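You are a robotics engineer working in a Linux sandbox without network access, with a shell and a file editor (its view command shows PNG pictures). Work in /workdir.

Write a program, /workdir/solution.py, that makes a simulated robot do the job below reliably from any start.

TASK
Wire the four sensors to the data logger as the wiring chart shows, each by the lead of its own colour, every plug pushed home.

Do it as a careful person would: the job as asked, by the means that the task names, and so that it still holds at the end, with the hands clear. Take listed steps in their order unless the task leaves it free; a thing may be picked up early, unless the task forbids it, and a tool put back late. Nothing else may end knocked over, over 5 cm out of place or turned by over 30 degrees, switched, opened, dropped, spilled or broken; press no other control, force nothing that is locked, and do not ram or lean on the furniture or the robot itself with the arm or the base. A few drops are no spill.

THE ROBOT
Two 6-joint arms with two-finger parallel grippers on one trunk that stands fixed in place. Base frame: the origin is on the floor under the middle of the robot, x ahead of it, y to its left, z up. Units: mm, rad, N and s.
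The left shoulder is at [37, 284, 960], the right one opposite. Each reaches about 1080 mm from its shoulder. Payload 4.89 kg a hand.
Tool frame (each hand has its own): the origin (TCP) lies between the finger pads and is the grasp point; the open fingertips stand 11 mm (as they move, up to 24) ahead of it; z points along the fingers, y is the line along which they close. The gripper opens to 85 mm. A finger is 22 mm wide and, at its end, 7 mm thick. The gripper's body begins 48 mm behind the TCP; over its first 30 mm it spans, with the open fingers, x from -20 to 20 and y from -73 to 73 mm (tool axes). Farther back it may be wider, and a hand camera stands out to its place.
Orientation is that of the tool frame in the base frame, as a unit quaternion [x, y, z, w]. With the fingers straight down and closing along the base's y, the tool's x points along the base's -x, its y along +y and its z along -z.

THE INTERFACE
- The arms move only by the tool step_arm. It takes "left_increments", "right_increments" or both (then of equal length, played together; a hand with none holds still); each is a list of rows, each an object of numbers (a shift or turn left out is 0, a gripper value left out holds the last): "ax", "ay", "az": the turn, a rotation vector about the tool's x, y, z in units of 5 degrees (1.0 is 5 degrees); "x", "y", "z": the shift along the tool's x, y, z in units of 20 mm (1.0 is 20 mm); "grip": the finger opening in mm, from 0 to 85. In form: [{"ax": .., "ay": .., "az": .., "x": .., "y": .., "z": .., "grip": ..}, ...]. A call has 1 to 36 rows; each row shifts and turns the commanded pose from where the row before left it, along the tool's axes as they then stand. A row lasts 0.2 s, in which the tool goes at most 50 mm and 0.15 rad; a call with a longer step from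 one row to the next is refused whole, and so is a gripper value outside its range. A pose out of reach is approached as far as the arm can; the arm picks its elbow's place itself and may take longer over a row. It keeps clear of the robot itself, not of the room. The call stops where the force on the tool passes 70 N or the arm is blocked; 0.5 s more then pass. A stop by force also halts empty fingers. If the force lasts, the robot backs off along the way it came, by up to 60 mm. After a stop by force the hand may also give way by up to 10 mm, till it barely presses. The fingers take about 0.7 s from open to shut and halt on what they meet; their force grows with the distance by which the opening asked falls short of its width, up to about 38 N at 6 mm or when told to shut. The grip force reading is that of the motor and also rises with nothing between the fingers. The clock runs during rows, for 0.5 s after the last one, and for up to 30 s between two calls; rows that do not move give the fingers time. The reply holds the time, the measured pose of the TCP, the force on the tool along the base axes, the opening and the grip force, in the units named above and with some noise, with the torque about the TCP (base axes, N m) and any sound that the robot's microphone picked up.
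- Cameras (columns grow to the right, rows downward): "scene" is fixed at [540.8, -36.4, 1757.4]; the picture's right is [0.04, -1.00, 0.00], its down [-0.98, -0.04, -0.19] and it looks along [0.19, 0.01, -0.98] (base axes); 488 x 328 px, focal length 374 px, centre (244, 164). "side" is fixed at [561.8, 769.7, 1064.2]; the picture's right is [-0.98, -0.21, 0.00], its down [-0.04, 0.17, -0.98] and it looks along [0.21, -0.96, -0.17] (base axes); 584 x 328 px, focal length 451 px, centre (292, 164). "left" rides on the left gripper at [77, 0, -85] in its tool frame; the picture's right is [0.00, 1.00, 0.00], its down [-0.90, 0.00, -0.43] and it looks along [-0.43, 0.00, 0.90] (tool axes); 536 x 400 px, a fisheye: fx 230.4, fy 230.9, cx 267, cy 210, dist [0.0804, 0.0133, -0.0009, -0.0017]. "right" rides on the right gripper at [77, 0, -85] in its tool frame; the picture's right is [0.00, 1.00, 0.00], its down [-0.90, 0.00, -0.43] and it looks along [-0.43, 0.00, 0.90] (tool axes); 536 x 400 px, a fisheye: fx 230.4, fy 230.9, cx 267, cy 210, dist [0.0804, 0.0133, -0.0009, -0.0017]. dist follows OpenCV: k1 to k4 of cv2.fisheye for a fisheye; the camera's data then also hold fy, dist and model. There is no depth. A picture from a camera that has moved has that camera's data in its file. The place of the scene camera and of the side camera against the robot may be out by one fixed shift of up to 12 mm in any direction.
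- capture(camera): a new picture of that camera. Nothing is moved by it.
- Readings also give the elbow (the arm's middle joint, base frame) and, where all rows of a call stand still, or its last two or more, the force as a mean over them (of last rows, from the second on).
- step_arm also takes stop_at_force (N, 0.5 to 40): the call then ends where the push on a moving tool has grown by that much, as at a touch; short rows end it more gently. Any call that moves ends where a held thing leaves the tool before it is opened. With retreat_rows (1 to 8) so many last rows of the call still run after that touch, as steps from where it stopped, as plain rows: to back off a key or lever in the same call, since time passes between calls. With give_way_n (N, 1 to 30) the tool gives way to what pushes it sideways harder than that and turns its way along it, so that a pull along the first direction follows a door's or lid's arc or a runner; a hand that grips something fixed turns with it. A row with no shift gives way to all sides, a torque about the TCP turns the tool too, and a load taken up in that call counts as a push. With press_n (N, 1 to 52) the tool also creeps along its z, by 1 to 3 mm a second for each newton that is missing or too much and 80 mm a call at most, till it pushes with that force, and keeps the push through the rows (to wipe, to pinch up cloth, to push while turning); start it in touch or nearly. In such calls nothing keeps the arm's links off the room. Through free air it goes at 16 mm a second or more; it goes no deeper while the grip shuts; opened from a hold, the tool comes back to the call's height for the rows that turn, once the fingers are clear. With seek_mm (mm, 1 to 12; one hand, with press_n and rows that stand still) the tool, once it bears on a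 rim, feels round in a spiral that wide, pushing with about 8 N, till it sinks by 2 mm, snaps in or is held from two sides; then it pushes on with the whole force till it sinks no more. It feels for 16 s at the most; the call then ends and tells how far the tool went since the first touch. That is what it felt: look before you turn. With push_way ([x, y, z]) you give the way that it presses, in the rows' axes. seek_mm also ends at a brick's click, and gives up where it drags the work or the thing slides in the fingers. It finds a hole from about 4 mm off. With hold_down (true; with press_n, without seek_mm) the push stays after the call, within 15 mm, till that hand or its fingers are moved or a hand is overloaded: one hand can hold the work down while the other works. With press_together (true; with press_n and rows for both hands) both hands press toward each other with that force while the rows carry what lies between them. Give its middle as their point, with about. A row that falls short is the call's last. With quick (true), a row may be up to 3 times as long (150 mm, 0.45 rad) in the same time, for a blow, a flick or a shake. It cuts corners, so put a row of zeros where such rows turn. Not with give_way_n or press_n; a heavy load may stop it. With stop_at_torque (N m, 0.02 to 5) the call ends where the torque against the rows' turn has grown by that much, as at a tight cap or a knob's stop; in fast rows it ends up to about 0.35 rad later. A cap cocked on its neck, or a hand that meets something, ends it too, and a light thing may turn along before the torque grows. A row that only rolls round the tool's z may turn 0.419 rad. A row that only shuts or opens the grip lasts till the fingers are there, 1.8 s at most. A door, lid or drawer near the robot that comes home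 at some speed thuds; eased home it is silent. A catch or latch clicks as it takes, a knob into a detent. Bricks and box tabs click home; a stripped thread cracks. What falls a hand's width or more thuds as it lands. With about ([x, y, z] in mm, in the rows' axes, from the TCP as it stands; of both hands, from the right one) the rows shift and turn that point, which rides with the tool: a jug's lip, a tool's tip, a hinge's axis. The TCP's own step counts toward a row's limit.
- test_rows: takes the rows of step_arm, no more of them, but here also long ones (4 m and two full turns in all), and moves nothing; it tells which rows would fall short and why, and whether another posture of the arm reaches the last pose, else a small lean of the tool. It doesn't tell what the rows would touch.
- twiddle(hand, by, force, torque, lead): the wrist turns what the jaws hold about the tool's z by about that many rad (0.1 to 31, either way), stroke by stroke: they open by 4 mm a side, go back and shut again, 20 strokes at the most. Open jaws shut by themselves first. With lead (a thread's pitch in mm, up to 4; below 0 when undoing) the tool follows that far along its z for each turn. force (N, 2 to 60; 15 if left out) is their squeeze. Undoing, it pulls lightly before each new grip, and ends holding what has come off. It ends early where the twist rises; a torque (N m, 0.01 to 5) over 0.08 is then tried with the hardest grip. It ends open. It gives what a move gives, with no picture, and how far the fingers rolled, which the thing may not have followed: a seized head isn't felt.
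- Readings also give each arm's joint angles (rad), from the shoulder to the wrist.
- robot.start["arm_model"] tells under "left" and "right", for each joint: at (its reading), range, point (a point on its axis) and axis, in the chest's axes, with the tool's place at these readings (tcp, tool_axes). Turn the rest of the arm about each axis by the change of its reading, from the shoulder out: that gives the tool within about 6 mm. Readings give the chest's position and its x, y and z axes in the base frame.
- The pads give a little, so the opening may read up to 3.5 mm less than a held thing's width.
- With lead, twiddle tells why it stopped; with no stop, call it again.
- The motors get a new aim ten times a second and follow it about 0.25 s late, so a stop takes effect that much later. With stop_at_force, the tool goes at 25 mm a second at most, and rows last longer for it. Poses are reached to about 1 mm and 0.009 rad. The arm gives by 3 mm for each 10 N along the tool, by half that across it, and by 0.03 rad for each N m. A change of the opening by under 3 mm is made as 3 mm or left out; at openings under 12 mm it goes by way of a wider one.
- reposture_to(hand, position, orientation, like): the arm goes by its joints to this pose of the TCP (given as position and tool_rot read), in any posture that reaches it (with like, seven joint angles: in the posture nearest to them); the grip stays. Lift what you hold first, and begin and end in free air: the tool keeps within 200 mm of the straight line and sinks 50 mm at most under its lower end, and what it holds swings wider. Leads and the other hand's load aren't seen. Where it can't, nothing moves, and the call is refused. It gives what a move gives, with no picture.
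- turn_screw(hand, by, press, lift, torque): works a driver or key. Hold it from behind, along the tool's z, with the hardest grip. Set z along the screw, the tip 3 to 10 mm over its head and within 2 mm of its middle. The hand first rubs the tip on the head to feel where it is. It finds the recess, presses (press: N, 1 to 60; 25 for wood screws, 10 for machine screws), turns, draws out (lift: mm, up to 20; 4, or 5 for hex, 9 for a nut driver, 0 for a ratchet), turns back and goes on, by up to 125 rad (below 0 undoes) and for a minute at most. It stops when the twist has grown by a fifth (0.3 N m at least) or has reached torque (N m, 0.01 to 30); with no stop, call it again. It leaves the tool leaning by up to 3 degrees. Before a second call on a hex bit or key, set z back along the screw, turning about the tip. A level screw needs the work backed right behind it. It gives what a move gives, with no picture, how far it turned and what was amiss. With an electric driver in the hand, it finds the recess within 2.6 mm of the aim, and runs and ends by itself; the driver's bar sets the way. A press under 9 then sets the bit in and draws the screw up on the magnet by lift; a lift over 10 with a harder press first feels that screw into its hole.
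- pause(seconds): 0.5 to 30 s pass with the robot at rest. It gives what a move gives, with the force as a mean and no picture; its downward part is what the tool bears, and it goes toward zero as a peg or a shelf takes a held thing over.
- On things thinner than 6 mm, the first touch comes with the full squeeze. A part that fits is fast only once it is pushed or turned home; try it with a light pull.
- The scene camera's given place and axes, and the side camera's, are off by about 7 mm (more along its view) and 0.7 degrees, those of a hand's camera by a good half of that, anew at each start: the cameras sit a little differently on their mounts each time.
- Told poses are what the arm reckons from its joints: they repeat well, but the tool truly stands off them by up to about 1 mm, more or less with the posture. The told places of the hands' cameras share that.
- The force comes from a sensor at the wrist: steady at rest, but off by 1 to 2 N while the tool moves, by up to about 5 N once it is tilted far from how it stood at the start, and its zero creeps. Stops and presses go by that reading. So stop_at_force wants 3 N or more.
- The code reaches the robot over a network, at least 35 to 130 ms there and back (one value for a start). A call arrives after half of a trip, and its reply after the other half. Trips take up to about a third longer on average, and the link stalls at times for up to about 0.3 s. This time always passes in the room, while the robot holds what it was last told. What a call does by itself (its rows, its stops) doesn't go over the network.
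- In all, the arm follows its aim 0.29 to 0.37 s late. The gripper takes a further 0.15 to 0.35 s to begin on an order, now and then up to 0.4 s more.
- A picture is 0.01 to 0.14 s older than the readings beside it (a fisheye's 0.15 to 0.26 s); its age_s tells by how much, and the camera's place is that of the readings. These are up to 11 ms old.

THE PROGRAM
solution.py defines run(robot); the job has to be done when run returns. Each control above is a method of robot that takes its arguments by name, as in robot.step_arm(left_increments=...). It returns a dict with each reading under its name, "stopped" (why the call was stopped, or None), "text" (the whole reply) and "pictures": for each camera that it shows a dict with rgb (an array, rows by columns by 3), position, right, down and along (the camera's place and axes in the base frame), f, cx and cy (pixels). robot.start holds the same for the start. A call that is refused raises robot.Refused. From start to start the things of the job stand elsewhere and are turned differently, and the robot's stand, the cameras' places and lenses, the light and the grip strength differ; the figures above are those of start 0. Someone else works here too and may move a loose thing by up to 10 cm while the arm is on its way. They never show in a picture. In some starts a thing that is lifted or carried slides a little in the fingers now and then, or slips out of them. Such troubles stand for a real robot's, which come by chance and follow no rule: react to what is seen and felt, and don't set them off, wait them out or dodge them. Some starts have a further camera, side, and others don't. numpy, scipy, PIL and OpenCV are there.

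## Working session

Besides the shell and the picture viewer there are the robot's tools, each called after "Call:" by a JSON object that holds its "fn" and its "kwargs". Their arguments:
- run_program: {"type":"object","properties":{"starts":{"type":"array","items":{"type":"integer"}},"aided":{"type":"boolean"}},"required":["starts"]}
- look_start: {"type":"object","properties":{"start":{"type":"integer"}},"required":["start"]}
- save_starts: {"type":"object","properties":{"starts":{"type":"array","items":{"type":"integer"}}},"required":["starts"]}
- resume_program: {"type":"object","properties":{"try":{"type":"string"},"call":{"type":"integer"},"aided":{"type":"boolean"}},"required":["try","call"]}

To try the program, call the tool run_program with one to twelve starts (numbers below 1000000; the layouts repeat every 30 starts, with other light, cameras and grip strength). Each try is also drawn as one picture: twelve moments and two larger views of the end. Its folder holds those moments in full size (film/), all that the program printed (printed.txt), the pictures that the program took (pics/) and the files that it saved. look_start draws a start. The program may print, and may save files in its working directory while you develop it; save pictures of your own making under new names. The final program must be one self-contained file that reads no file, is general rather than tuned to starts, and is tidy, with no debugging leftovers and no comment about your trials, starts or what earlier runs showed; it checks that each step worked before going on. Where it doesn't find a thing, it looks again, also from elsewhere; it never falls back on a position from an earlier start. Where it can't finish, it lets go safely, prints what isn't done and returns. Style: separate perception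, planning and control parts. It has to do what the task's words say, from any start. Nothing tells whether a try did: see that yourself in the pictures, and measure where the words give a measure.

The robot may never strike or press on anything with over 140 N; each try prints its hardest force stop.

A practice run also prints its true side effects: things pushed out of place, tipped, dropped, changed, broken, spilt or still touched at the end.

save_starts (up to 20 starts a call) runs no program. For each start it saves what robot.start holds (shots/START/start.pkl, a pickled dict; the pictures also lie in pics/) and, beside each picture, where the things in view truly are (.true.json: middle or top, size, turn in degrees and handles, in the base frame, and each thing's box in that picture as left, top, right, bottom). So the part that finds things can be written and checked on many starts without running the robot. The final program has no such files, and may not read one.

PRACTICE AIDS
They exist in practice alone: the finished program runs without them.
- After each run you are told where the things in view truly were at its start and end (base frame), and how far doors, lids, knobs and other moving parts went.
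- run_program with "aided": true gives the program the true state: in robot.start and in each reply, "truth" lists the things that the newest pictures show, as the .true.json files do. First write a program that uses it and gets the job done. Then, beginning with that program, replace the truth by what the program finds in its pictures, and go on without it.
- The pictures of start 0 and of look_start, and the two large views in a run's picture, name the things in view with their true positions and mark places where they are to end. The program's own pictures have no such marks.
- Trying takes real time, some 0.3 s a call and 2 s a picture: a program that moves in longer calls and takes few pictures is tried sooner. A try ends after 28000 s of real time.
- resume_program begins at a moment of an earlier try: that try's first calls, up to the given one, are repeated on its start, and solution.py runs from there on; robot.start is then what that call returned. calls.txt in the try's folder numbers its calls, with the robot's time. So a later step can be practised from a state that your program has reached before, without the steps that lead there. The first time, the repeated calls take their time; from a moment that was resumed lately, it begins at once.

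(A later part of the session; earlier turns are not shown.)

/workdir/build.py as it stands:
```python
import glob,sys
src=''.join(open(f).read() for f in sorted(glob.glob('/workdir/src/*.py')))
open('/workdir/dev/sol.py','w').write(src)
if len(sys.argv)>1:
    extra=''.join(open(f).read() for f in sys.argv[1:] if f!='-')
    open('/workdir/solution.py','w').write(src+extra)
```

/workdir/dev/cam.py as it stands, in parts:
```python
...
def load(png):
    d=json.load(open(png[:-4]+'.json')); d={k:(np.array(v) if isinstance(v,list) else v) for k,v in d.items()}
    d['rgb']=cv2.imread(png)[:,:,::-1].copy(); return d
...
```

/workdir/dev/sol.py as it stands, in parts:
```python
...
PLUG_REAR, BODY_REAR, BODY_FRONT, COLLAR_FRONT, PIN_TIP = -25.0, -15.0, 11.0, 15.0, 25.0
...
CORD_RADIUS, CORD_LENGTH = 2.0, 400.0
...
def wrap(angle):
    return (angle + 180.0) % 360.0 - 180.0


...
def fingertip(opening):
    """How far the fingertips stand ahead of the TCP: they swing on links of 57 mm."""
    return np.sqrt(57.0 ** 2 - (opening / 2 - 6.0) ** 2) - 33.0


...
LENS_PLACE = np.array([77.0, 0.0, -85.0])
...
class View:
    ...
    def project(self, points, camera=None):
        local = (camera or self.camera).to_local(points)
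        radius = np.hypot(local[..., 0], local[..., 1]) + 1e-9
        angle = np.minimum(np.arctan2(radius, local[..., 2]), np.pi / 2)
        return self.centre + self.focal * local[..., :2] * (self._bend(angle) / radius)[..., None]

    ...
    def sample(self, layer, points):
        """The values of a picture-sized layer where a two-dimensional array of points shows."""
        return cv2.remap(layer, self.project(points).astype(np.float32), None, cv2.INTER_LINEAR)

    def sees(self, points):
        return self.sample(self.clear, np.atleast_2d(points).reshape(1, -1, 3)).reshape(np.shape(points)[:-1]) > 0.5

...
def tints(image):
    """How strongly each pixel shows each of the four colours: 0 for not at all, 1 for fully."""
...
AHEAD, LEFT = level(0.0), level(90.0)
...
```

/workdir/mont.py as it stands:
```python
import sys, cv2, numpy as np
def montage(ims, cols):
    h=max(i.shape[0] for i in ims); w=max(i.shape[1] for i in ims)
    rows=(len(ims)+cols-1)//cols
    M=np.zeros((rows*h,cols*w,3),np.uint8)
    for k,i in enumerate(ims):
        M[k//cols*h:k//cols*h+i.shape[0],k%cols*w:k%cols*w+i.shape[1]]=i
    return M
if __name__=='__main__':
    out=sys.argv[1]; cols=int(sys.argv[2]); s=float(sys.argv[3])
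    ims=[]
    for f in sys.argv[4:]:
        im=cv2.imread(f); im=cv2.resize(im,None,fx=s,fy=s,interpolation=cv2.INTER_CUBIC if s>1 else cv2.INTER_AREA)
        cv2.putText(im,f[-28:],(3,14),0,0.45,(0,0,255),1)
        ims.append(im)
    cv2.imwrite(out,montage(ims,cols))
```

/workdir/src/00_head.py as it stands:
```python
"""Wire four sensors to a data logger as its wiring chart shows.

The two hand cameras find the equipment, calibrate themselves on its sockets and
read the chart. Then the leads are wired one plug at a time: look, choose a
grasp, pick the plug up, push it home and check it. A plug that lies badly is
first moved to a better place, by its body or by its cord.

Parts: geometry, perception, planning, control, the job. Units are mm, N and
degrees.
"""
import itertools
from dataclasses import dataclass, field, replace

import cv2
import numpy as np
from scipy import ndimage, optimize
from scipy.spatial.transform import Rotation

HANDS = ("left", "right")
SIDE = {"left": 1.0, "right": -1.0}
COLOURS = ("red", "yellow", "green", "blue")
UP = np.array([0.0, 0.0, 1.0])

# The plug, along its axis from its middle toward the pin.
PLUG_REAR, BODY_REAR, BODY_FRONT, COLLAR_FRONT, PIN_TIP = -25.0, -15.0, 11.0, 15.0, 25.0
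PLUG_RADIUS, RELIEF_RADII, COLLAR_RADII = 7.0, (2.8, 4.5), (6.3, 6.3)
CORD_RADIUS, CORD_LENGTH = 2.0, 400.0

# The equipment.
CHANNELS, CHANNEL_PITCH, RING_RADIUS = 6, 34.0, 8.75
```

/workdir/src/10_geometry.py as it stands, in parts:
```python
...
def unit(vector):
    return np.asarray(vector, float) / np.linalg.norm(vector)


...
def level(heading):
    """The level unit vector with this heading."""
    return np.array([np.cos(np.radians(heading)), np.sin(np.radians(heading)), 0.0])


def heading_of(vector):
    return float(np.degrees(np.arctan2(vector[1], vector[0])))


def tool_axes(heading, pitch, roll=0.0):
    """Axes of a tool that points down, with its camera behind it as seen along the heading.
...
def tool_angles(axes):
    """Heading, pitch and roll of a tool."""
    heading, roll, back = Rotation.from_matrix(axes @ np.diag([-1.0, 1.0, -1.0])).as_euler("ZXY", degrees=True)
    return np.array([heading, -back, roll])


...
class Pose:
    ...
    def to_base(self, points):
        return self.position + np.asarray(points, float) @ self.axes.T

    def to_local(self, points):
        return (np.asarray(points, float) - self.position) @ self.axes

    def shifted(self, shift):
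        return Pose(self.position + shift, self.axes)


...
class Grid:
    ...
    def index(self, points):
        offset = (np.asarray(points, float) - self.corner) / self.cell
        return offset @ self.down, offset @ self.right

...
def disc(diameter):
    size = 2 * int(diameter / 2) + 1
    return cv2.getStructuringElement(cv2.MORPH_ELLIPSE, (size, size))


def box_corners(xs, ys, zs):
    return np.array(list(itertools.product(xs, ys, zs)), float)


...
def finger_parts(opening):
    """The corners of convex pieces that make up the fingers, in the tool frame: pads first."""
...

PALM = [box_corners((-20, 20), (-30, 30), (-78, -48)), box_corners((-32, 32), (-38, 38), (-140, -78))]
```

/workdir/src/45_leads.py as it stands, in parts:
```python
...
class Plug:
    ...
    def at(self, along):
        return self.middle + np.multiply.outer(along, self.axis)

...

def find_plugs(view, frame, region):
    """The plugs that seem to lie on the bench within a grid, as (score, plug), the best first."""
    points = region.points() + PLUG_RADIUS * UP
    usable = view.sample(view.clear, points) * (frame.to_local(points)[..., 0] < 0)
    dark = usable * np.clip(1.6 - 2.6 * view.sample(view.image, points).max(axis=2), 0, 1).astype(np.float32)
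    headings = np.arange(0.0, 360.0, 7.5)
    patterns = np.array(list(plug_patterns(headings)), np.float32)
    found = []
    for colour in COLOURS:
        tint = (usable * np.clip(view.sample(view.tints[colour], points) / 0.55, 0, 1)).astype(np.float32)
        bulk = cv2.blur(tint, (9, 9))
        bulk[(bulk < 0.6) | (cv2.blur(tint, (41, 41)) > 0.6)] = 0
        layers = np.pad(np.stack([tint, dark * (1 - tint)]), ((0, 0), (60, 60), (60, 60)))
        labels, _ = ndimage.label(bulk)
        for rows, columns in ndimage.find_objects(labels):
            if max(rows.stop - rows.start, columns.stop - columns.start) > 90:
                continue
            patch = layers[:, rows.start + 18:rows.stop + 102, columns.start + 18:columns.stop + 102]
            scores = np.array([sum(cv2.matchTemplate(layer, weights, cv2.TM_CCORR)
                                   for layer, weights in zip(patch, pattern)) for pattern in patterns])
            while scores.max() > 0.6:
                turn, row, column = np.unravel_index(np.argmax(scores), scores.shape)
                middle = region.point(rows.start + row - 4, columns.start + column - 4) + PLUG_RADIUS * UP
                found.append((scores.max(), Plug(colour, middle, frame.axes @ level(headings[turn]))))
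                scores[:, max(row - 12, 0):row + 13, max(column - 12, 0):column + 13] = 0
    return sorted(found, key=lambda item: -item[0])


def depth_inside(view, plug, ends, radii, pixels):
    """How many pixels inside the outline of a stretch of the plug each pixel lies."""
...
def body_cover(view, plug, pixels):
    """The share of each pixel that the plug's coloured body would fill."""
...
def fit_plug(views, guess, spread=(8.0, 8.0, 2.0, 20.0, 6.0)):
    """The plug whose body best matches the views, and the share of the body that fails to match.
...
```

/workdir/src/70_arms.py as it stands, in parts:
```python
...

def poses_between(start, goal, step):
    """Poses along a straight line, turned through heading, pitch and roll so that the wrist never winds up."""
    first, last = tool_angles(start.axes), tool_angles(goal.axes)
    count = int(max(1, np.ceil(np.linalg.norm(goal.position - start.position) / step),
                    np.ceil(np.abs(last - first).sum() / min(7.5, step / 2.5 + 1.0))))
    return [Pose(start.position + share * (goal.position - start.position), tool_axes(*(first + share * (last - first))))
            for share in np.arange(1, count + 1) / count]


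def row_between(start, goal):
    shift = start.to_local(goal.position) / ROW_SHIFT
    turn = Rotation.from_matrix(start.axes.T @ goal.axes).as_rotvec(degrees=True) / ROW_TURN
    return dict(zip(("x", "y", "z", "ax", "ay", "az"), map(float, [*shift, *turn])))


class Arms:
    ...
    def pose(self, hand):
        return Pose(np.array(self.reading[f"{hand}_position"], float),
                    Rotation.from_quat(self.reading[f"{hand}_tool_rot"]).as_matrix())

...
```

View /workdir/v/a.png

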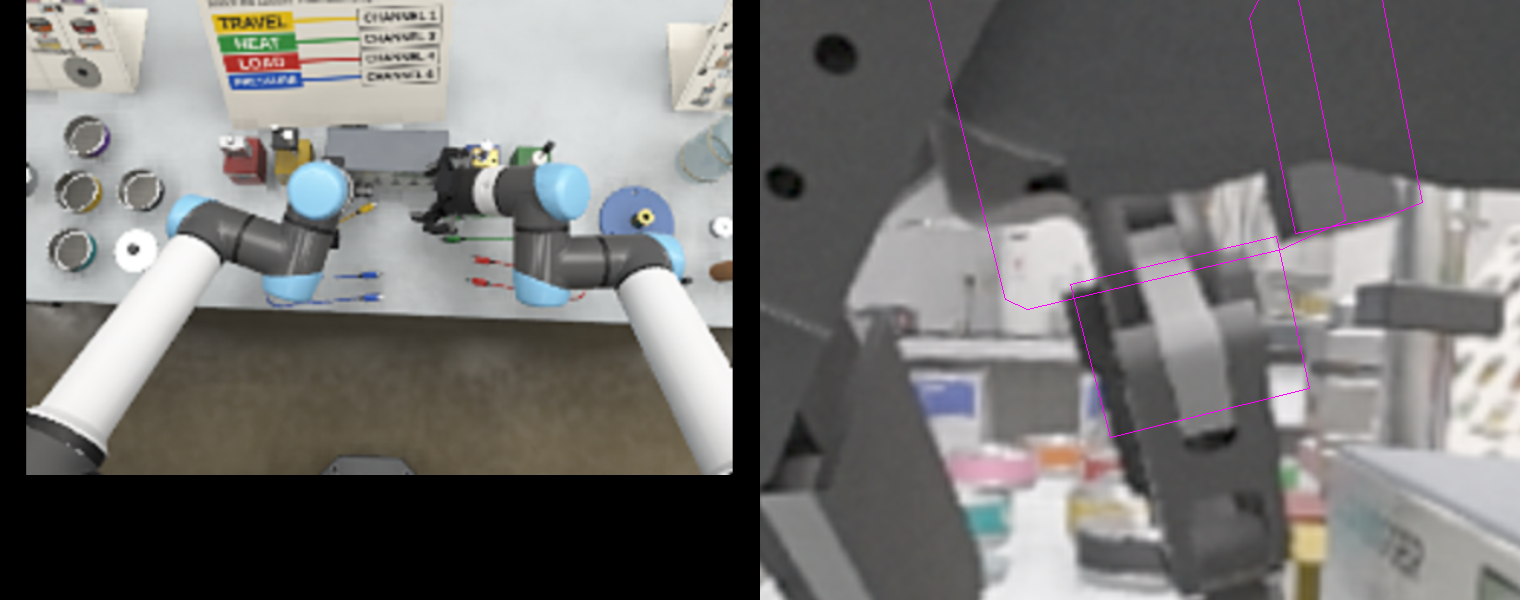

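```bash
cd /workdir && python3 - <<'E'
s=open('src/10_geometry.py').read()
s=s.replace('''PALM = [box_corners((-20, 20), (-30, 30), (-78, -48)), box_corners((-32, 32), (-38, 38), (-140, -78))]
''','''PALM = [box_corners((-20, 20), (-30, 30), (-78, -48)), box_corners((-52, 32), (-38, 38), (-140, -78))]
CAMERA_AND_WRIST = [box_corners((62, 102), (-16, 16), (-116, -80)), box_corners((-42, 42), (-42, 42), (-290, -140))]


def box_distance(points, low, high):
    """The distance of points from an upright box, negative inside it."""
    beyond = np.maximum(np.asarray(low) - points, points - np.asarray(high))
    return np.linalg.norm(np.maximum(beyond, 0.0), axis=-1) + np.minimum(beyond.max(axis=-1), 0.0)


def segment_distance(points, start, end):
    share = np.clip((points - start) @ (end - start) / ((end - start) @ (end - start)), 0.0, 1.0)
    return np.linalg.norm(points - start - np.multiply.outer(share, end - start), axis=-1)
''')
open('src/10_geometry.py','w').write(s)

s=open('src/00_head.py').read()
s=s.replace("import itertools\nfrom dataclasses import dataclass, field, replace\n","import itertools\nfrom dataclasses import dataclass, replace\nfrom functools import lru_cache\n")
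s=s.replace("from scipy import ndimage, optimize\n","from scipy import ndimage, optimize, spatial\n")
s=s.replace("CHANNELS, CHANNEL_PITCH, RING_RADIUS = 6, 34.0, 8.75\n","CHANNELS, CHANNEL_PITCH, RING_RADIUS, SOCKET_HEIGHT = 6, 34.0, 8.75, 45.0\n")
s=s.replace("(6.3, 6.3)","(6.7, 6.7)")
open('src/00_head.py','w').write(s)

s=open('src/45_leads.py').read()
s=s.replace("def find_plugs(view, frame, region):","def plug_candidates(view, frame, region, colours):")
s=s.replace('''as (score, plug), the best first."""''','''as (score, plug)."""''')
s=s.replace("    for colour in COLOURS:\n        tint = (usable","    for colour in colours:\n        tint = (usable")
s=s.replace("scores.max() > 0.6:","scores.max() > 0.85:")
s=s.replace("    return sorted(found, key=lambda item: -item[0])\n","    return found\n")
s+='''

def find_plugs(views, frame, region, colours=COLOURS):
    """The plugs that lie on the bench within a grid, the surest first."""
    candidates = [found for view in views for found in plug_candidates(view, frame, region, colours)]
    plugs = []

    def known(plug):
        return any(np.linalg.norm(plug.at(-2.0) - other.at(-2.0)) < 11.0 for other in plugs)

    for _, guess in sorted(candidates, key=lambda found: -found[0]):
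        if not known(guess):
            near = sorted((view for view in views if view.sees(guess.middle)),
                          key=lambda view: np.linalg.norm(view.camera.position - guess.middle))
            plug, mismatch = fit_plug(near[:3], guess)
            if mismatch < 0.42 and not known(plug):
                plugs.append(plug)
    return plugs


def find_cords(views, frame, region, plugs):
    """For each colour, the points on and over the bench where all views agree that its cord is."""
    layers = [cv2.dilate(np.dstack(list(view.tints.values())), disc(3)) for view in views]
    cords = {colour: [] for colour in COLOURS}
    for height in np.arange(CORD_RADIUS, SOCKET_HEIGHT + 10.0, 4.0):
        points = region.points() + height * UP
        agreed, votes = np.ones(region.shape + (len(COLOURS),), np.float32), np.zeros(region.shape)
        for view, layer in zip(views, layers):
            seen = (view.sample(view.clear, points) > 0.9) & (np.linalg.norm(points - view.camera.position, axis=2) < 400)
            agreed[seen] = np.minimum(agreed[seen], view.sample(layer, points)[seen])
            votes += seen
        sure = (votes >= (1 if height == CORD_RADIUS else 3)) & (frame.to_local(points)[..., 0] < 0)
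        for k, colour in enumerate(COLOURS):
            cords[colour].append(points[sure & (agreed[..., k] > 0.3)])
    cords = {colour: np.vstack(found) for colour, found in cords.items()}
    for plug in plugs:
        points = cords[plug.colour]
        flat = points - np.outer(np.clip(points[:, 2] - plug.middle[2], 0.0, 12.0), UP)
        cords[plug.colour] = points[segment_distance(flat, *plug.at([PLUG_REAR - 8.0, BODY_FRONT])) > 11.5]
    return cords


def plug_gap(views, colour, socket, inward):
    """How far a plug in this socket stands short of home, by its dark strain relief; None if there is none."""
    gaps = np.arange(-4.0, 12.0, 0.5)
    home = Plug(colour, socket - COLLAR_FRONT * inward, inward)
    scores = []
    for view in views:
        if np.linalg.norm(home.middle - view.camera.position) > 320 or not view.sees(home.at([-40.0, 0.0])).all():
            continue
        around = view.project(home.at(-18.0) + box_corners(*[(-22, 22)] * 3))
        low, high = np.maximum(around.min(axis=0), 0).astype(int), around.max(axis=0).astype(int)
        pixels = np.mgrid[low[0]:min(high[0], view.clear.shape[1]), low[1]:min(high[1], view.clear.shape[0])]
        pixels = pixels.reshape(2, -1).T
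        tint = np.clip(view.tints[colour][tuple(pixels.T[::-1])] / 0.55, 0, 1)
        dark = np.clip(1.6 - 2.6 * view.image[tuple(pixels.T[::-1])].max(axis=1), 0, 1) * (1 - tint)
        row = []
        for gap in gaps:
            plug = replace(home, middle=home.at(-gap))
            body = body_cover(view, plug, pixels)
            relief = np.minimum(depth_inside(view, plug, (PLUG_REAR, BODY_REAR), RELIEF_RADII, pixels),
                                -depth_inside(view, plug, (PLUG_REAR - 8, PLUG_REAR), (CORD_RADIUS,) * 2, pixels))
            relief = 0.5 + 0.5 * np.tanh(relief / 0.8)
            row.append(np.average(tint, weights=body) * np.average(dark, weights=relief))
        scores.append(row)
    if not scores:
        return np.nan
    score = np.mean(scores, axis=0)
    return gaps[np.argmax(score)] if score.max() > 0.2 else None
'''
open('src/45_leads.py','w').write(s)
E
cat > src/50_space.py <<'E'


# =============================================================================
# Planning: reach and room
# =============================================================================

SHOULDER_AXIS = np.array([60.0, 420.0, 960.0])
ARM_SPAN, WRIST_ASIDE, WRIST_LINK, HAND_LENGTH = 805.0, 134.0, 100.0, 242.0
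MOST_TWIST, MOST_HEADING = 165.0, 135.0


def spare_reach(hand, pose):
    """By how many mm the arm could stretch beyond this pose; negative if it can't take it."""
    wrist = pose.to_base([0.0, 0.0, -HAND_LENGTH]) - SHOULDER_AXIS * (1.0, SIDE[hand], 1.0)
    azimuth = heading_of(wrist) + SIDE[hand] * np.degrees(np.arcsin(WRIST_ASIDE / np.hypot(*wrist[:2])))
    sideways = level(azimuth + 90.0)
    link = unit(np.cross(pose.axes[:, 2], sideways))
    if -link @ pose.axes[:, 0] < np.cos(np.radians(MOST_TWIST)):
        return -1.0
    return ARM_SPAN - np.linalg.norm(wrist + SIDE[hand] * WRIST_ASIDE * sideways - WRIST_LINK * link)


@lru_cache(maxsize=None)
def hand_points(opening):
    """Points along the edges of the hand, in the tool frame."""
    points = []
    for part in finger_parts(opening) + PALM + CAMERA_AND_WRIST:
        spacing = 5.0 if part[:, 2].max() > -60 else 14.0
        faces = part[spatial.ConvexHull(part).simplices]
        for start, end in zip(faces.reshape(-1, 3), np.roll(faces, 1, axis=1).reshape(-1, 3)):
            points.append(np.linspace(start, end, int(np.linalg.norm(end - start) / spacing) + 2))
    return np.unique(np.round(np.vstack(points), 1), axis=0)


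@dataclass
class Rig:
    """The equipment: its frame on the bench, its sockets and those of them that hold a plug."""
    frame: Pose
    sockets: dict
    filled: dict

    @property
    def inward(self):
        return self.frame.axes[:, 0]

    def plug_in(self, name, colour, gap=0.0):
        return Plug(colour, self.sockets[name] - (COLLAR_FRONT + gap) * self.inward, self.inward)

    def boxes(self):
        """The logger, the chart behind it, and the sensors with what stands on them."""
        boxes = [((0, -108, 0), (90, 108, 110)), ((110, -600, 0), (500, 600, 280))]
        for colour in COLOURS:
            place = self.frame.to_local(self.sockets[colour])[1]
            boxes += [((0, place - 31, 0), (65, place + 31, 76)), ((12, place - 26, 0), (65, place + 26, 205))]
        return boxes

    def room(self, pose, opening, but=None):
        """The least distance of the hand from the equipment and from the plugs in it, but for one socket's."""
        points = pose.to_base(hand_points(round(opening)))
        local = self.frame.to_local(points)
        near = local[:, 0] > -70.0
        distances = [np.array([30.0]), local[hand_points(round(opening))[:, 2] < -40.0, 2] - 14.0]
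        distances += [box_distance(local[near], *box) for box in self.boxes()]
        distances += [segment_distance(points[near], *self.plug_in(name, colour).at([PLUG_REAR + 5, BODY_FRONT]))
                      - PLUG_RADIUS for name, colour in self.filled.items() if name != but]
        return np.concatenate(distances).min()


def poses_between(start, goal, step):
    """Poses along a straight line, turned through heading, pitch and roll so that the wrist never winds up."""
    first, last = tool_angles(start.axes), tool_angles(goal.axes)
    count = int(max(1, np.ceil(np.linalg.norm(goal.position - start.position) / step),
                    np.ceil(np.abs(last - first).sum() / min(7.5, step / 2.5 + 1.0))))
    return [Pose(start.position + share * (goal.position - start.position), tool_axes(*(first + share * (last - first))))
            for share in np.arange(1, count + 1) / count]


def plan_route(rig, hand, start, goal, opening, height):
    """Waypoints that cross at `height` over the bench and clear of the equipment: the best of a few ways."""
    def drawn_back(pose, distance):
        depth, _, above = rig.frame.to_local(pose.position)
        return pose.shifted(min(0.0, -distance - depth) * rig.inward + max(0.0, height - above) * UP)

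    def margin(route):
        poses = [pose for a, b in zip([start] + route, route) for pose in poses_between(a, b, 25.0)]
        return min(min(rig.room(pose, opening) - room_wanted, spare_reach(hand, pose) + 5.0) for pose in poses)

    room_wanted = min(12.0, rig.room(start, opening) - 1.0, rig.room(goal, opening) - 1.0)
    routes = []
    for distance in (0.0, 60.0, 100.0, 150.0, 200.0):
        routes.append([drawn_back(start, distance), drawn_back(goal, distance), goal])
        if margin(routes[-1]) >= 0.0:
            return routes[-1]
    return max(routes, key=margin)


def lens_pose(frame, lens, heading, pitch, roll=0.0):
    """The pose of a hand whose camera is at a place in the bench frame."""
    axes = frame.axes @ tool_axes(heading, pitch, roll)
    return Pose(frame.to_base(lens) - axes @ LENS_PLACE, axes)
E
python3 - <<'E'
s=open('/workdir/src/70_arms.py').read()
a=s.index("def poses_between"); b=s.index("def row_between")
open('/workdir/src/70_arms.py','w').write(s[:a]+s[b:])
E
python3 build.py; grep -n "test_rows" dev/*.py | head -3; grep -rn "fall short\|short" runs/003_start0/printed.txt | head -5
```

```text
(no output)
```

```bash
cd /workdir && cat > src/60_actions.py <<'E'


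# =============================================================================
# Planning: what to do with which plug
# =============================================================================

PAD_HALF, FINGER_THICKNESS = 11.0, 7.0
HOVER, RELEASE_OPENING, READY_GAP, READY_RISE = 45.0, 22.0, 75.0, 25.0
ON_BODY, ON_NECK = 0.0, -37.0
PITCHES = (10.0, 15.0, 20.0, 25.0, 30.0, 35.0)
TURNS_AND_OPENINGS = ((0.0, 20.0), (0.0, 27.0), (12.0, 25.0), (-12.0, 25.0), (24.0, 31.0), (-24.0, 31.0))
CLEAN = 3.0


@dataclass
class Scene:
    """What lies loose on the bench."""
    plugs: list
    cords: dict

    def plugs_of(self, colour):
        return [plug for plug in self.plugs if plug.colour == colour]


@dataclass(frozen=True)
class Grasp:
    """How a hand takes a lying plug: `turn` is its heading against the plug's, `along` the place of its pads."""
    hand: str
    pitch: float
    roll: float
    turn: float
    opening: float
    along: float = ON_BODY

    def pose(self, plug, bench):
        """The open hand round the plug, with its lowest corner on the bench."""
        heading, roll = heading_of(plug.axis) + self.turn, np.radians(self.roll)
        axes, centre = tool_axes(heading, self.pitch, self.roll), plug.at(self.along)
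        depth = (centre[2] - bench - (self.opening / 2 + FINGER_THICKNESS) * abs(np.sin(roll))) / np.cos(roll)
        edge = (centre - PAD_HALF * np.cos(np.radians(self.pitch)) * level(heading)
                + depth * (np.sin(roll) * level(heading + 90.0) - np.cos(roll) * UP))
        return Pose(edge - axes @ [PAD_HALF, 0.0, fingertip(self.opening)], axes)

    def holds(self, plug, pose):
        """The plug in the tool frame once the pads, shut at this pose, have turned it straight."""
        centre, axis = pose.to_local(plug.at(self.along)) * (1, 0, 1), unit(plug.axis @ pose.axes * (1, 0, 1))
        return Plug(plug.colour, centre - self.along * axis, axis)


@dataclass(frozen=True)
class Action:
    """Wire a plug into a socket, or move or slide it to a better place; the target is the socket's name or a Plug."""
    kind: str
    plug: Plug
    grasp: Grasp
    target: object


def holding_pose(held, goal, roll=0.0):
    """The pose of a hand that holds a plug so as to bring it to the goal, rolled about the plug."""
    pitch = np.degrees(np.arctan2(held.axis[2], -held.axis[0]))
    heading = heading_of(goal.axis)
    if abs(pitch) > 90.0:
        pitch, heading = wrap(pitch + 180.0), heading + 180.0
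    axes = tool_axes(heading, pitch, roll)
    return Pose(goal.middle - axes @ held.middle, axes)


def backed_off(pose, distance):
    return pose.shifted(-distance * pose.axes[:, 2])


def plan_insertion(rig, hand, held, name):
    """The cost of pushing a held plug into a socket and the pose at its end, or None."""
    best = None
    for roll in (0.0, 8.0, -8.0, 16.0, -16.0, 24.0, -24.0, 32.0, -32.0):
        cost = abs(roll) / 12.0
        if best is not None and cost >= best[0]:
            break
        pose = holding_pose(held, rig.plug_in(name, held.colour), roll)
        spare = min(spare_reach(hand, pose.shifted(5.0 * rig.inward)), spare_reach(hand, backed_off(pose, HOVER)))
        room = min(rig.room(backed_off(pose, back), RELEASE_OPENING, but=name) for back in (0, 15)) if spare > 0 else 0
        cost += max(0.0, 30.0 - spare) / 20.0 + max(0.0, 6.0 - room) / 3.0
        if room > 2.0 and (best is None or cost < best[0]):
            best = (cost, pose)
    return best


class Planner:
    """Chooses the next action from one look at the bench."""

    def __init__(self, rig, scene, chance):
        self.rig, self.scene, self.chance = rig, scene, chance
        self.bench = rig.frame.position[2]
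        self.insertions = {}

    def next_lead(self, open_sockets):
        """A lead that is half wired, else the one whose cord will hang farthest from the other plugs."""
        def merit(colour):
            if len(open_sockets[colour]) == 1:
                return np.inf
            sockets = np.array([self.rig.sockets[name] for name in open_sockets[colour]])
            hanging = sockets - (CORD_LENGTH - np.linalg.norm(sockets[0] - sockets[1])) / 4 * self.rig.inward
            return min((np.linalg.norm((hanging - plug.middle)[:, :2], axis=1).min()
                        for plug in self.scene.plugs if plug.colour != colour), default=0.0)

        return sorted((colour for colour in open_sockets if self.scene.plugs_of(colour)), key=merit, reverse=True)

    def plan(self, colour, sockets, may_wire):
        """The best action on a lead: wiring a plug if that can be done cleanly, else making that possible."""
        plugs = self.scene.plugs_of(colour)[:len(sockets)]
        options = [self._wire(plug, name, plugs) for plug in plugs for name in sockets if may_wire]
        if not any(options):
            options = [option for plug in plugs for option in (self._move(plug, sockets), self._slide(plug))]
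        return min(filter(None, options), key=lambda option: option[0], default=(None, None))[1]

    def _clutter(self, plug):
        """Points, with their radii, of the cords and the other plugs around a plug."""
        along = np.arange(PLUG_REAR + 2, PIN_TIP, 3.0)
        radii = np.where((along > BODY_REAR + 4) & (along < COLLAR_FRONT - 4), PLUG_RADIUS, 3.5)
        others = [other for other in self.scene.plugs if other is not plug]
        cords = np.vstack([points[segment_distance(points, *plug.at([-65.0, 0.0])) > 8.0]
                           if colour == plug.colour else points for colour, points in self.scene.cords.items()])
        return (cords[np.linalg.norm(cords - plug.middle, axis=1) < 90.0],
                np.reshape([other.at(along) for other in others], (-1, 3)), np.tile(radii, len(others)))

    def _grasps(self, plug, grasps):
        """Those of the grasps that can be made, as (cost, grasp), the cheapest first."""
        cords, others, radii = self._clutter(plug)
        rated = []
        for grasp in grasps:
            pose = grasp.pose(plug, self.bench)
            spare = min(spare_reach(grasp.hand, pose), spare_reach(grasp.hand, backed_off(pose, HOVER)))
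            if spare < 0 or abs(wrap(heading_of(plug.axis) + grasp.turn)) > MOST_HEADING:
                continue
            width = grasp.opening / 2 + FINGER_THICKNESS
            swept = ((-PAD_HALF, -width, -60.0), (PAD_HALF, width, fingertip(grasp.opening)))
            to_cords = box_distance(pose.to_local(cords), *swept)
            to_plugs = (box_distance(pose.to_local(others), *swept) - radii).min(initial=10.0)
            cost = (min(0.5 * (to_cords < -0.5).sum(), 6.0) + min(0.04 * (to_cords < 3.0).sum(), 0.6)
                    + 0.3 * max(0.0, 3.0 - to_plugs) + (4.0 if to_plugs < -2.0 else 0.0)
                    + abs(grasp.pitch - 20.0) / 25.0 + abs(grasp.roll) / 7.0 + abs((grasp.turn + 90) % 180 - 90) / 24.0
                    + (0.3 if grasp.opening < 24.0 else 0.0) + (1.5 if grasp.along == ON_NECK else 0.0)
                    + max(0.0, 25.0 - spare) / 30.0 + self.chance())
            rated.append((cost, grasp, pose))
        for cost, grasp, pose in sorted(rated, key=lambda entry: entry[0]):
            if min(self.rig.room(backed_off(pose, back), grasp.opening) for back in (0.0, 20.0, HOVER)) > 2.0:
                yield cost, grasp

    def _insertion(self, hand, pitch, name):
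        """The cost of putting a plug, taken at this pitch, into a socket; None if that can't be done."""
        if (hand, pitch, name) not in self.insertions:
            lying = Plug("", PLUG_RADIUS * UP, AHEAD)
            grasp = Grasp(hand, pitch, 0.0, 0.0, RELEASE_OPENING)
            found = plan_insertion(self.rig, hand, grasp.holds(lying, grasp.pose(lying, 0.0)), name)
            self.insertions[hand, pitch, name] = found and found[0]
        return self.insertions[hand, pitch, name]

    def _wire(self, plug, name, lead):
        grasps = [Grasp(hand, pitch, roll, turn, opening) for hand in HANDS for pitch in PITCHES
                  if self._insertion(hand, pitch, name) is not None
                  for roll in (0.0, 6.0, -6.0) for turn, opening in TURNS_AND_OPENINGS]
        best = None
        for cost, grasp in self._grasps(plug, grasps):
            if cost > (CLEAN if best is None else min(CLEAN, best[0])):
                break
            cost += self._insertion(grasp.hand, grasp.pitch, name)
            if best is None or cost < best[0]:
                best = (cost, grasp)
        if best is None:
            return None
        cost = best[0] - self.rig.frame.to_local(plug.middle)[0] / 60.0
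        for twin in lead:
            if twin is not plug:
                cost += abs(np.linalg.norm(twin.middle - self.rig.sockets[name]) - 170.0) / 40.0
        return cost, Action("wire", plug, best[1], name)

    def _spots(self, plug):
        """Places where the plug could be laid, as (cost, plug there), the cheapest first."""
        anchors = [self.rig.sockets[name] - 40.0 * self.rig.inward
                   for name, colour in self.rig.filled.items() if colour == plug.colour]
        tail = anchors[0] - 100.0 * self.rig.inward if anchors else plug.at(-150.0)
        others = np.reshape([other.at([-20.0, 0.0, 20.0]) for other in self.scene.plugs if other is not plug], (-1, 3))
        cords = {colour: points[::3] for colour, points in self.scene.cords.items()}
        spots = []
        for depth, across, heading in itertools.product((-175, -150, -125, -100, -75), range(-240, 241, 30),
                                                        range(-90, 91, 30)):
            spot = Plug(plug.colour, self.rig.frame.to_base([depth, across, PLUG_RADIUS]),
                        self.rig.frame.axes @ level(heading))
            way = np.linalg.norm(spot.middle - plug.middle)
            if way < 40.0 or any(np.linalg.norm(spot.at(PLUG_REAR) - a) > 0.8 * CORD_LENGTH for a in anchors):
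                continue
            stretch = spot.at([-25.0, 15.0])
            crowd = sum((0.3 if colour == plug.colour else 1.0) * (segment_distance(points, *stretch) < 26.0).sum()
                        for colour, points in cords.items())
            bend = abs(wrap(heading_of(spot.axis) - heading_of(spot.middle - tail)))
            cost = (min(crowd / 4.0, 5.0) + 3.0 * (segment_distance(others, *stretch) < 36.0).any() + way / 150.0
                    + (bend / 70.0) ** 2 + abs(heading) / 150.0 + abs(depth + 115.0) / 100.0 + self.chance())
            spots.append((cost, spot))
        return sorted(spots, key=lambda entry: entry[0])

    def _move(self, plug, sockets):
        grasps = [Grasp(hand, pitch, roll, way + turn, opening, along)
                  for hand in HANDS for pitch in (10.0, 20.0, 30.0) for way in (0.0, 180.0)
                  for turn, opening in TURNS_AND_OPENINGS
                  for along, roll in ((ON_BODY, 0.0), (ON_BODY, 9.0), (ON_BODY, -9.0), (ON_NECK, 0.0))]
        spots = [(cost, spot) for cost, spot in self._spots(plug) if any(
            spare_reach(hand, backed_off(Grasp(hand, pitch, 0.0, 0.0, 27.0).pose(spot, self.bench), HOVER)) > 25.0
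            for hand in HANDS for pitch in PITCHES[1:-1:2] for name in sockets
            if self._insertion(hand, pitch, name) is not None)]
        best, tried = None, set()
        for cost, grasp in self._grasps(plug, grasps):
            family = (grasp.hand, grasp.pitch, abs(grasp.turn) > 90.0)
            if best is not None and cost + spots[0][0] >= best[0]:
                break
            if family in tried:
                continue
            tried.add(family)
            held = grasp.holds(plug, grasp.pose(plug, self.bench))
            for extra, spot in spots:
                pose = holding_pose(held, spot)
                if (abs(tool_angles(pose.axes)[0]) <= MOST_HEADING and spare_reach(grasp.hand, pose.shifted(70 * UP)) > 5
                        and spare_reach(grasp.hand, pose) > 5 and self.rig.room(pose, RELEASE_OPENING) > 8.0):
                    if best is None or cost + extra < best[0]:
                        best = (cost + extra, Action("move", plug, grasp, spot))
                    break
        return best

    def _slide(self, plug):
        """Draw a plug away from the front faces between the fingers of a hand that leans away from them."""
        depth = self.rig.frame.to_local(plug.middle)[0]
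        if depth < -55.0:
            return None
        goal = replace(plug, middle=plug.middle + (-75.0 - depth) * self.rig.inward)
        grasps = [Grasp(hand, pitch, roll * np.sign(level(heading_of(plug.axis) + way + 90) @ self.rig.inward),
                        way + turn, opening)
                  for hand in HANDS for pitch in (8.0, 16.0, 24.0) for way in (0.0, 180.0)
                  for roll in (14.0, 18.0, 22.0, 26.0, 30.0, 34.0) for turn, opening in TURNS_AND_OPENINGS[:4]]
        return next(((cost, Action("slide", plug, grasp, goal)) for cost, grasp in self._grasps(plug, grasps)), None)
E
python3 build.py; cat > dev/tplan.py <<'E'
import sys; sys.path.insert(0,'/workdir/dev')
from util import *
def truthscene(k):
    T={}
    for f in glob.glob(f'shots/{k}/pics/*.true.json'):
        d=json.load(open(f)); d=d['things'] if isinstance(d,dict) and 'things' in d else d
        for t in d:
            T[(t['name'],tuple(t['centre']))]=t
    T=list(T.values()); plugs=[]
    for t in T:
        if 'plug' in t['name']:
            c=t['name'].split()[0]; L=[x for x in T if x['name']==c+' lead']
            if not L: continue
            C=np.array(L[0]['corners']); m=np.array(t['centre']); n=C[np.argmin(np.linalg.norm(C-m,axis=1))]
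            plugs.append(Plug(c,m,unit((m-n)*(1,1,0))))
    cell=[t for t in T if t['name']=='cell head']
    return plugs,T
if __name__=='__main__':
  for k in range(30):
    plugs,T=truthscene(k)
    print(k,len(plugs),[(t['name'],t['centre']) for t in T if t['name'] in('cell head',)])
E
python3 dev/tplan.py 2>&1 | tail -31
```

```text
0 8 []
1 8 []
2 8 []
3 8 [('cell head', [800.0, -450.0, 765.0])]
4 8 []
5 8 []
6 8 []
7 8 []
8 8 []
9 8 []
10 8 []
11 8 []
12 8 []
13 8 []
14 8 [('cell head', [850.0, -400.0, 765.0])]
15 8 [('cell head', [800.0, -500.0, 765.0])]
16 8 []
17 8 []
18 8 []
19 8 []
20 8 []
21 8 []
22 8 []
23 8 [('cell head', [800.0, -500.0, 765.0])]
24 8 [('cell head', [800.0, -450.0, 765.0])]
25 8 []
26 8 []
27 8 [('cell head', [850.0, -550.0, 765.0])]
28 8 [('cell head', [800.0, -500.0, 765.0])]
29 8 []
```

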